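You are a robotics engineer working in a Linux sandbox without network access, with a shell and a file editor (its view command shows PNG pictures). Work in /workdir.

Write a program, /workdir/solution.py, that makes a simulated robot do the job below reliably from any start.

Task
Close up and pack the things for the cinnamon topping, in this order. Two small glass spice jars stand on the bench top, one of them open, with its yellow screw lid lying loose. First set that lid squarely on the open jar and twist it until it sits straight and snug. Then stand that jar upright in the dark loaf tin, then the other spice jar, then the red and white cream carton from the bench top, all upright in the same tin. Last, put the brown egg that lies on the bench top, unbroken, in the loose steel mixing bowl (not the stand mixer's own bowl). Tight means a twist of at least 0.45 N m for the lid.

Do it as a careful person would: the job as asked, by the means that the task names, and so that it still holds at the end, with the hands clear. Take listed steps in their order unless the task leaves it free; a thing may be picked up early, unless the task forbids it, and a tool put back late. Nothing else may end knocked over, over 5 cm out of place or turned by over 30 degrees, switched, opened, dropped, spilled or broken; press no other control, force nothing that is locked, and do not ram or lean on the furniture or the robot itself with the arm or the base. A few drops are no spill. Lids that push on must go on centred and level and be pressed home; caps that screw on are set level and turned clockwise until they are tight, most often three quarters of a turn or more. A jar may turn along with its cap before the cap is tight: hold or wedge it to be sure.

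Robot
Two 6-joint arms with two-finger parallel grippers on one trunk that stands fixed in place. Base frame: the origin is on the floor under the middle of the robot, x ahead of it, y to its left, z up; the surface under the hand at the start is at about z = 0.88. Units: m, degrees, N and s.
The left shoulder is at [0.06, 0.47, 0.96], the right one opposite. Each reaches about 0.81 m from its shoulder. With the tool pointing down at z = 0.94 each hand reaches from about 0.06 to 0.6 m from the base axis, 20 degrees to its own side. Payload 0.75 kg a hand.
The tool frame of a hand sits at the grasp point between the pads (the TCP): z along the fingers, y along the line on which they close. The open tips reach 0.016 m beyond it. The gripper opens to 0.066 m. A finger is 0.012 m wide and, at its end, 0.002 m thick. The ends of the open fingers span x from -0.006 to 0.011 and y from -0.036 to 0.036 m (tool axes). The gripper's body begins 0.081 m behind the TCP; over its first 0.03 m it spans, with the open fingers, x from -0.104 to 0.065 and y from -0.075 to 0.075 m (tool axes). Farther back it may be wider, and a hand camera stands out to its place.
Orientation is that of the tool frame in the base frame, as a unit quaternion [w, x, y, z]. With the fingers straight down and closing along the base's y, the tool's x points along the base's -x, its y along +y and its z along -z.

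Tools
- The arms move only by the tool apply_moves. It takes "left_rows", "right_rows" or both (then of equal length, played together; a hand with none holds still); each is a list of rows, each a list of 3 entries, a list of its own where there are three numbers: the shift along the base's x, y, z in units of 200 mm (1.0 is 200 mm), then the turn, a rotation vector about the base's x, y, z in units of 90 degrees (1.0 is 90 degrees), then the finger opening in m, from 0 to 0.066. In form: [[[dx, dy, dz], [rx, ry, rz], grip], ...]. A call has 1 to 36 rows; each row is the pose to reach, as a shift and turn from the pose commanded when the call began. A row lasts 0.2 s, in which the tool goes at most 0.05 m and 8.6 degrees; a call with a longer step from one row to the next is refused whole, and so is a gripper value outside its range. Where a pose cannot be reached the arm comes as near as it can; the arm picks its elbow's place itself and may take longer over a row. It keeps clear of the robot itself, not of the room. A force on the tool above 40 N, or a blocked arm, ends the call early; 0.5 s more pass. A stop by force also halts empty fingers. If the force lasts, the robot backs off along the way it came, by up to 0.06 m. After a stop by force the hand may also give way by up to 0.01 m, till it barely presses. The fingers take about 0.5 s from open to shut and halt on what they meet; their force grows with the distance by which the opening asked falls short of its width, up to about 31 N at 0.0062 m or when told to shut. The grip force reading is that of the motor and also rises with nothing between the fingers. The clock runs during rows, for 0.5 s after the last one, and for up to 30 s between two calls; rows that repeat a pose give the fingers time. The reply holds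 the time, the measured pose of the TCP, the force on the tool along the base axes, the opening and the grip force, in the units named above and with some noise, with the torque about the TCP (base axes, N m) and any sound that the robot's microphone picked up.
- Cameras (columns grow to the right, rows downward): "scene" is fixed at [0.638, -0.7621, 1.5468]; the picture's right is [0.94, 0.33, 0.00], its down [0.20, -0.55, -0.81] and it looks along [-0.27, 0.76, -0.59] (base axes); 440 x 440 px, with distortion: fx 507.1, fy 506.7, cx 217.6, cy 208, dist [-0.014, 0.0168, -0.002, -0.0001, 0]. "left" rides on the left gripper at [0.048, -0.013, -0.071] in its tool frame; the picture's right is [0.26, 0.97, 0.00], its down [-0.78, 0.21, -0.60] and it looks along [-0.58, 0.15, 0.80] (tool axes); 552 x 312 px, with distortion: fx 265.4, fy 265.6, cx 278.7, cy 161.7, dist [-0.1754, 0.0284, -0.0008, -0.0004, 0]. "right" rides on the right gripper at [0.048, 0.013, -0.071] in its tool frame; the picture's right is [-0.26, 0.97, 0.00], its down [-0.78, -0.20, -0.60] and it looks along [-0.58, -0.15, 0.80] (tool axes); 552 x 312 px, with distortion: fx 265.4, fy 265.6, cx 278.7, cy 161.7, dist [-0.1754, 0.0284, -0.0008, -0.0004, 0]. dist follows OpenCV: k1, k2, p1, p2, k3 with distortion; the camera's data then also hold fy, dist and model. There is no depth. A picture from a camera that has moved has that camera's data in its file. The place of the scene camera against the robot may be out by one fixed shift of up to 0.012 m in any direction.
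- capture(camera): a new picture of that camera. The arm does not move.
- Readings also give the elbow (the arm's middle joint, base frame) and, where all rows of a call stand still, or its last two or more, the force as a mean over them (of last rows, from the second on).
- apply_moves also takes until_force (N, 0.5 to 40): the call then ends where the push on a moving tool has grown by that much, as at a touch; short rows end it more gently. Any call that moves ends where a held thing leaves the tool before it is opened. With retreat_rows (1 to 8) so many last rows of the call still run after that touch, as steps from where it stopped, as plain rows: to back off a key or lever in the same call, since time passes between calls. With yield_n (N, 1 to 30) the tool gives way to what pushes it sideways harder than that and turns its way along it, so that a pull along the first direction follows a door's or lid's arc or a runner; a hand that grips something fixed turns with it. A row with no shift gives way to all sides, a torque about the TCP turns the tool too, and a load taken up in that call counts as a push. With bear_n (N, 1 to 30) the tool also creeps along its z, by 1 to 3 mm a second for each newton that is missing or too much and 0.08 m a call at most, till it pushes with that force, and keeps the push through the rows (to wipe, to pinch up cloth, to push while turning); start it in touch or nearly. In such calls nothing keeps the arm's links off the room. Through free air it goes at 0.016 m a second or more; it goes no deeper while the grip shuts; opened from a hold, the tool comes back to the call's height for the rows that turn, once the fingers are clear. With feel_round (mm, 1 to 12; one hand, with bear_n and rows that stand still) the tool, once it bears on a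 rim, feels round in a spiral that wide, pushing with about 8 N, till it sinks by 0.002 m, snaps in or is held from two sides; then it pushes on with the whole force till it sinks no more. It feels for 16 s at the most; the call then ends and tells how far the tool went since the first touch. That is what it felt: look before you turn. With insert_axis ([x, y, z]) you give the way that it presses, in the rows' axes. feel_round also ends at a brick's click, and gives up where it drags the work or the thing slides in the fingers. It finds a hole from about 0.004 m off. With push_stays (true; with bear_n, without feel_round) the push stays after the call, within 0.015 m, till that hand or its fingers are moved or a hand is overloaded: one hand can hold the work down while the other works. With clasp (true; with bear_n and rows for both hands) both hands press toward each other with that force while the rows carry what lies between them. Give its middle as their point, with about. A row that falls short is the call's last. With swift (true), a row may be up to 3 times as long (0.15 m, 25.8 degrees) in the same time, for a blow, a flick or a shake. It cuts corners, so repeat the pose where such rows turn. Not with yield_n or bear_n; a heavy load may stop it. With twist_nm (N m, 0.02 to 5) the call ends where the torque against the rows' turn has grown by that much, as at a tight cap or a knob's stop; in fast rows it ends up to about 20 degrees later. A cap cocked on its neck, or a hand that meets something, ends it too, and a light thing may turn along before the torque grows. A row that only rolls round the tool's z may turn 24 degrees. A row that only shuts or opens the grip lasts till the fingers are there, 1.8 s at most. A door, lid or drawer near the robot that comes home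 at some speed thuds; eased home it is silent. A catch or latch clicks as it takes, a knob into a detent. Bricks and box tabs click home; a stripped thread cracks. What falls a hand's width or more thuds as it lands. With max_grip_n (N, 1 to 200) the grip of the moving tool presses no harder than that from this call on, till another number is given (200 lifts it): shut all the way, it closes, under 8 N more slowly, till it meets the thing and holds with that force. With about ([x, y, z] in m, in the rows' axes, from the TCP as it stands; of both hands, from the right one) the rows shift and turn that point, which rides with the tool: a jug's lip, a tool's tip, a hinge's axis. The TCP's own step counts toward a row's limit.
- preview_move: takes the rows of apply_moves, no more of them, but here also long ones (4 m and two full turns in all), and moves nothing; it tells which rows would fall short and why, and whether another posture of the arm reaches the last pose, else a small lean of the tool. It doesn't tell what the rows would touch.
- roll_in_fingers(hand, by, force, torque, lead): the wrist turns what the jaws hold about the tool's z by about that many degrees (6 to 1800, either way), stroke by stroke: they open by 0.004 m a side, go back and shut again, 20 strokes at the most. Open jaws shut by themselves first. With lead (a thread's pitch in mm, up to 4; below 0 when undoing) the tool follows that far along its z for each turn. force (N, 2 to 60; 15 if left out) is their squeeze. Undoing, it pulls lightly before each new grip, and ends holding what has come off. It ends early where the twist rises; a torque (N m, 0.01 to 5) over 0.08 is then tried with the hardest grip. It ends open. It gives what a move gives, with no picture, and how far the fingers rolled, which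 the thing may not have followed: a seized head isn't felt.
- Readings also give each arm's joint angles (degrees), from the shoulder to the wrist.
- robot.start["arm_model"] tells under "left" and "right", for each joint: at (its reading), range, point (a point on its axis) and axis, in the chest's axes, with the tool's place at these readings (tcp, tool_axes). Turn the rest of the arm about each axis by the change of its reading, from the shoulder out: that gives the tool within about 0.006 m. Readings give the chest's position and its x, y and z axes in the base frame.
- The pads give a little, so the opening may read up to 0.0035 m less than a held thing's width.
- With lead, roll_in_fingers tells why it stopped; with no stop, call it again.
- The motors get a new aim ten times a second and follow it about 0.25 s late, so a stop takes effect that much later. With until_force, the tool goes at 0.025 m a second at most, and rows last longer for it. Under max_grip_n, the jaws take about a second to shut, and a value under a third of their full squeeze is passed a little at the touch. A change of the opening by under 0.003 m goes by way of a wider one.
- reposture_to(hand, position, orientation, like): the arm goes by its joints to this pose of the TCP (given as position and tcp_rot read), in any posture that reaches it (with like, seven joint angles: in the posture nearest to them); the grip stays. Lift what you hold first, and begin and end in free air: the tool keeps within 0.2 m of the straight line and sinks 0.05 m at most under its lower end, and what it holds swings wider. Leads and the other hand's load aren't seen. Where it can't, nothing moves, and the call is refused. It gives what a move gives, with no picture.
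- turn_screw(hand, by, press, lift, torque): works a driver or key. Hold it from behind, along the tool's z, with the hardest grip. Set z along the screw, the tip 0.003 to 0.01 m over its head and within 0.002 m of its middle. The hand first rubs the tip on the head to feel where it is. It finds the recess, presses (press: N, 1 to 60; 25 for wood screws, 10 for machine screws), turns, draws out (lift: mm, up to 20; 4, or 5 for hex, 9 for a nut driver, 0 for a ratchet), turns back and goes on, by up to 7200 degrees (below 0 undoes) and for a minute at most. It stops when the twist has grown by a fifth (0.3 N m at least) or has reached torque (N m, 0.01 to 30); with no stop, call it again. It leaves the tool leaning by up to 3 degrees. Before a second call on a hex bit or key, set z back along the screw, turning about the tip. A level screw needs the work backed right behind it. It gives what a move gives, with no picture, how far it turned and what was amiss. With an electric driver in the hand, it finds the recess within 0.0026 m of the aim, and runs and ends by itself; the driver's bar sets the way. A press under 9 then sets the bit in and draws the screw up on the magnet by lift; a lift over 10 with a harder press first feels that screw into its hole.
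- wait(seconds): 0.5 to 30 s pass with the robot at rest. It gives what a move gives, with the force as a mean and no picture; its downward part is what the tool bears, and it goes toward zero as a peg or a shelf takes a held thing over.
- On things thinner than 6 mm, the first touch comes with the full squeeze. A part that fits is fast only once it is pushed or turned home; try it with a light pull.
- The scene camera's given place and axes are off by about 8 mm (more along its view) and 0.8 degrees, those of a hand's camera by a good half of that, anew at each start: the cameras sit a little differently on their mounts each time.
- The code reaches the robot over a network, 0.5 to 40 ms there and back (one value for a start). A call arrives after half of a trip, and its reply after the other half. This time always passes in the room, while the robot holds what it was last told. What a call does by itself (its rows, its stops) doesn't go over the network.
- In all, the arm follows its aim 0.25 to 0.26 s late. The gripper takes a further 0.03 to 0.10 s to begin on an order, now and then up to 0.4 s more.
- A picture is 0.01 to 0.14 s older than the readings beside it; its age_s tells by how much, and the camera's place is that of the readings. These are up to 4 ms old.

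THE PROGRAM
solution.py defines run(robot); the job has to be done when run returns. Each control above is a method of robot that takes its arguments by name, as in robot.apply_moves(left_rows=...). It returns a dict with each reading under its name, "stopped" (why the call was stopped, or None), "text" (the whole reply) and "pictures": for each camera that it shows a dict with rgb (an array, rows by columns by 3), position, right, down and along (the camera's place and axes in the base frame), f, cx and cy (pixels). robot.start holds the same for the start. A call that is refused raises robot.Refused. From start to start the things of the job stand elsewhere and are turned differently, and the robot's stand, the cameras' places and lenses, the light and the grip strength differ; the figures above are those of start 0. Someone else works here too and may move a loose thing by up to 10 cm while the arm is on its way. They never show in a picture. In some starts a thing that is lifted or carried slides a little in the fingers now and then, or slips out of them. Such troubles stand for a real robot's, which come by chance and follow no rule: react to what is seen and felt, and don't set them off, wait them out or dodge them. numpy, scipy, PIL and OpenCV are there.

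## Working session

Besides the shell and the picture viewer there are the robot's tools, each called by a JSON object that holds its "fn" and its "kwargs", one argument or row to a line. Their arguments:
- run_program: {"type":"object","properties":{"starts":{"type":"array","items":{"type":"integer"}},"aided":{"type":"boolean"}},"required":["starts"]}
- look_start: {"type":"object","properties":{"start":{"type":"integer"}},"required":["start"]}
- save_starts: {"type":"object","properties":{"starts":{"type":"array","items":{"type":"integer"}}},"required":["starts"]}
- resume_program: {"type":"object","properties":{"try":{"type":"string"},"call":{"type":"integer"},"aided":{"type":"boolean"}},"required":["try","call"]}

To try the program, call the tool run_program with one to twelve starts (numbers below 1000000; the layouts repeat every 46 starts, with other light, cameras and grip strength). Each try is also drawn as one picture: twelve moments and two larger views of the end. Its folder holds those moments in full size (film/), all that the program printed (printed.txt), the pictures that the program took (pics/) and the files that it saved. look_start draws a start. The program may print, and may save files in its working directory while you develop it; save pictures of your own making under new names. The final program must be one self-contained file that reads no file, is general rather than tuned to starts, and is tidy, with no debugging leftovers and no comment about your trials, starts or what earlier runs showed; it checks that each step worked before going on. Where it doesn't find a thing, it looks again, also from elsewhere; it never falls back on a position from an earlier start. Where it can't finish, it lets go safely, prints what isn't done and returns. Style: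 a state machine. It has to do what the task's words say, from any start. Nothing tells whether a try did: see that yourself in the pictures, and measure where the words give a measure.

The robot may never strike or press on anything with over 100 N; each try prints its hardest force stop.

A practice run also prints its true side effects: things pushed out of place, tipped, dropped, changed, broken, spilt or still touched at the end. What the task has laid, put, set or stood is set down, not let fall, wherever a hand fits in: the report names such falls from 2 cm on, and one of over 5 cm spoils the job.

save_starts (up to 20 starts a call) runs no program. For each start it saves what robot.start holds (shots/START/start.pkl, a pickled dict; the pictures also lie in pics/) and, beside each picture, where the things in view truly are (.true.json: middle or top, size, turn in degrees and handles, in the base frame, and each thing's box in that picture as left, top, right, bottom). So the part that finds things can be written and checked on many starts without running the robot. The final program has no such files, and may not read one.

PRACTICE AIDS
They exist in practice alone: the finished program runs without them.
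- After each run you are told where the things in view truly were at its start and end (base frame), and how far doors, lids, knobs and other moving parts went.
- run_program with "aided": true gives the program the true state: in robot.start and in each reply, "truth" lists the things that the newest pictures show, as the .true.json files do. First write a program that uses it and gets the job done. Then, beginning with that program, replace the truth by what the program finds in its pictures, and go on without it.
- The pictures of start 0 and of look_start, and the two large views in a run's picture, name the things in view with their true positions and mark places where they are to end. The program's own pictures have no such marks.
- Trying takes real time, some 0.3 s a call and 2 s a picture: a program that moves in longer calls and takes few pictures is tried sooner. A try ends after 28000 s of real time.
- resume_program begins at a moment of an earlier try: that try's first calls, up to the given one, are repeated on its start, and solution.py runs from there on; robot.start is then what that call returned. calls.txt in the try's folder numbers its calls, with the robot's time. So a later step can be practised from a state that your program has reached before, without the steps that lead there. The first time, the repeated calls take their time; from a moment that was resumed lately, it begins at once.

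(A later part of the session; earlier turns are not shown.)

View /workdir/m4.png

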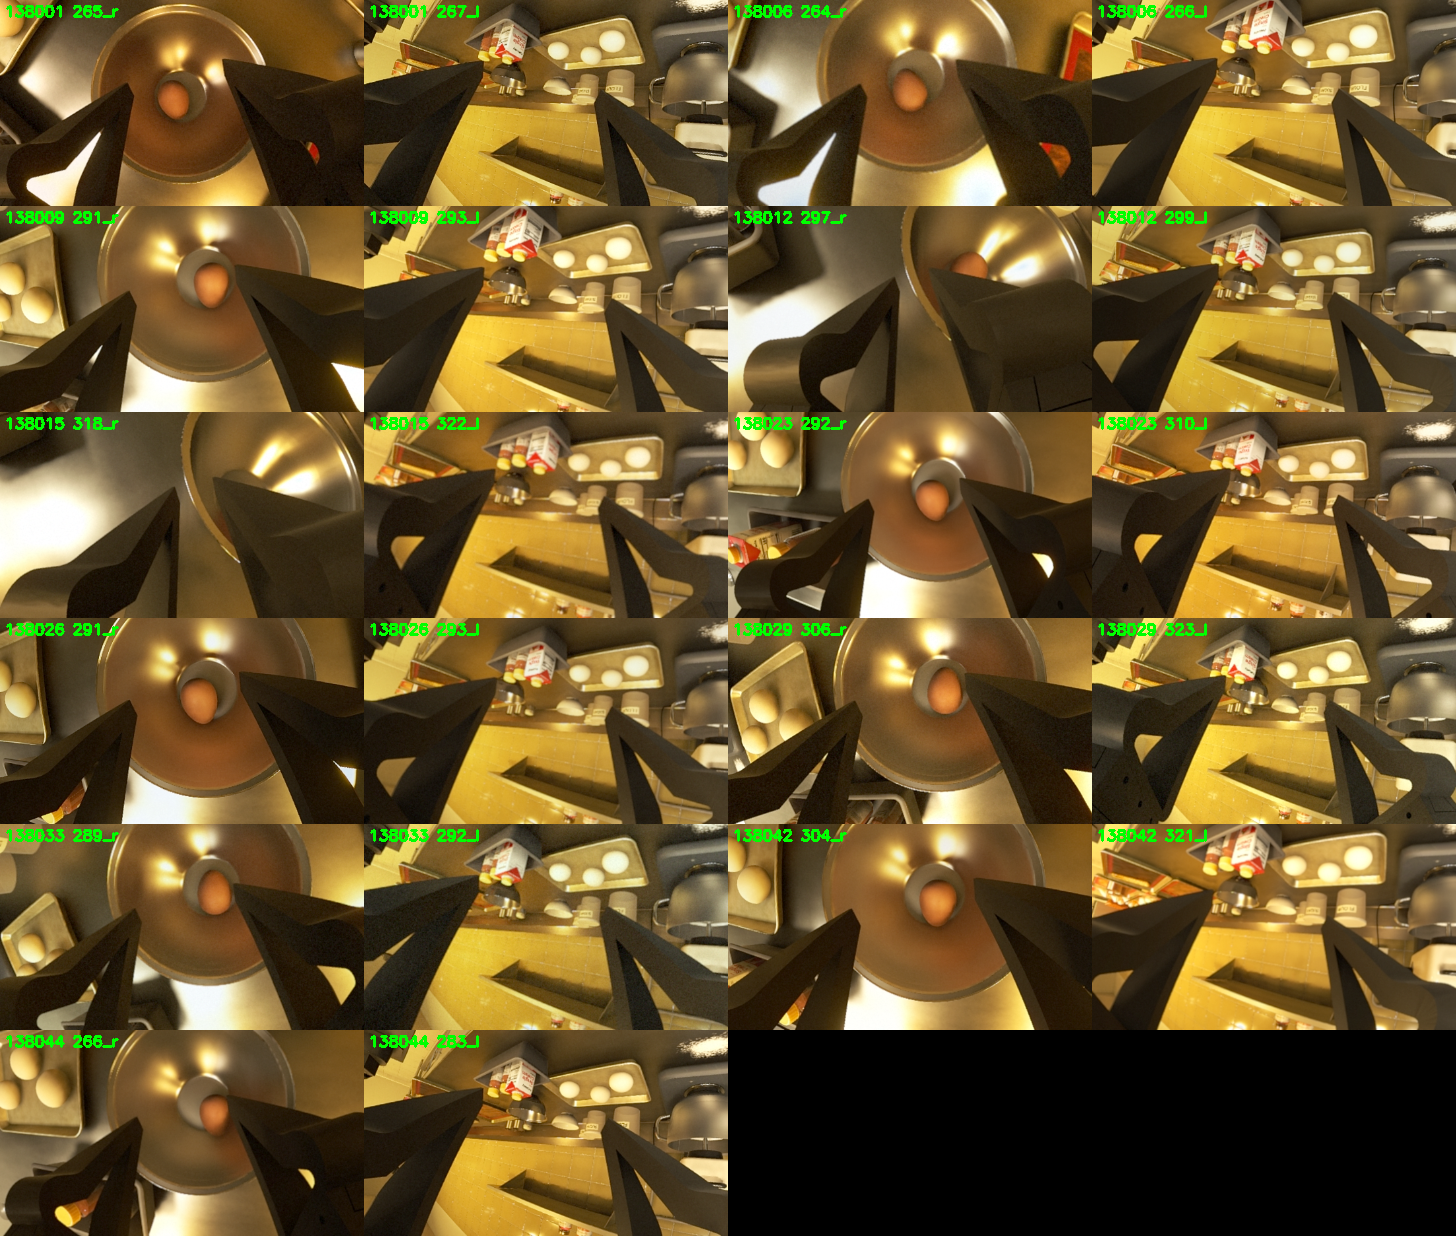

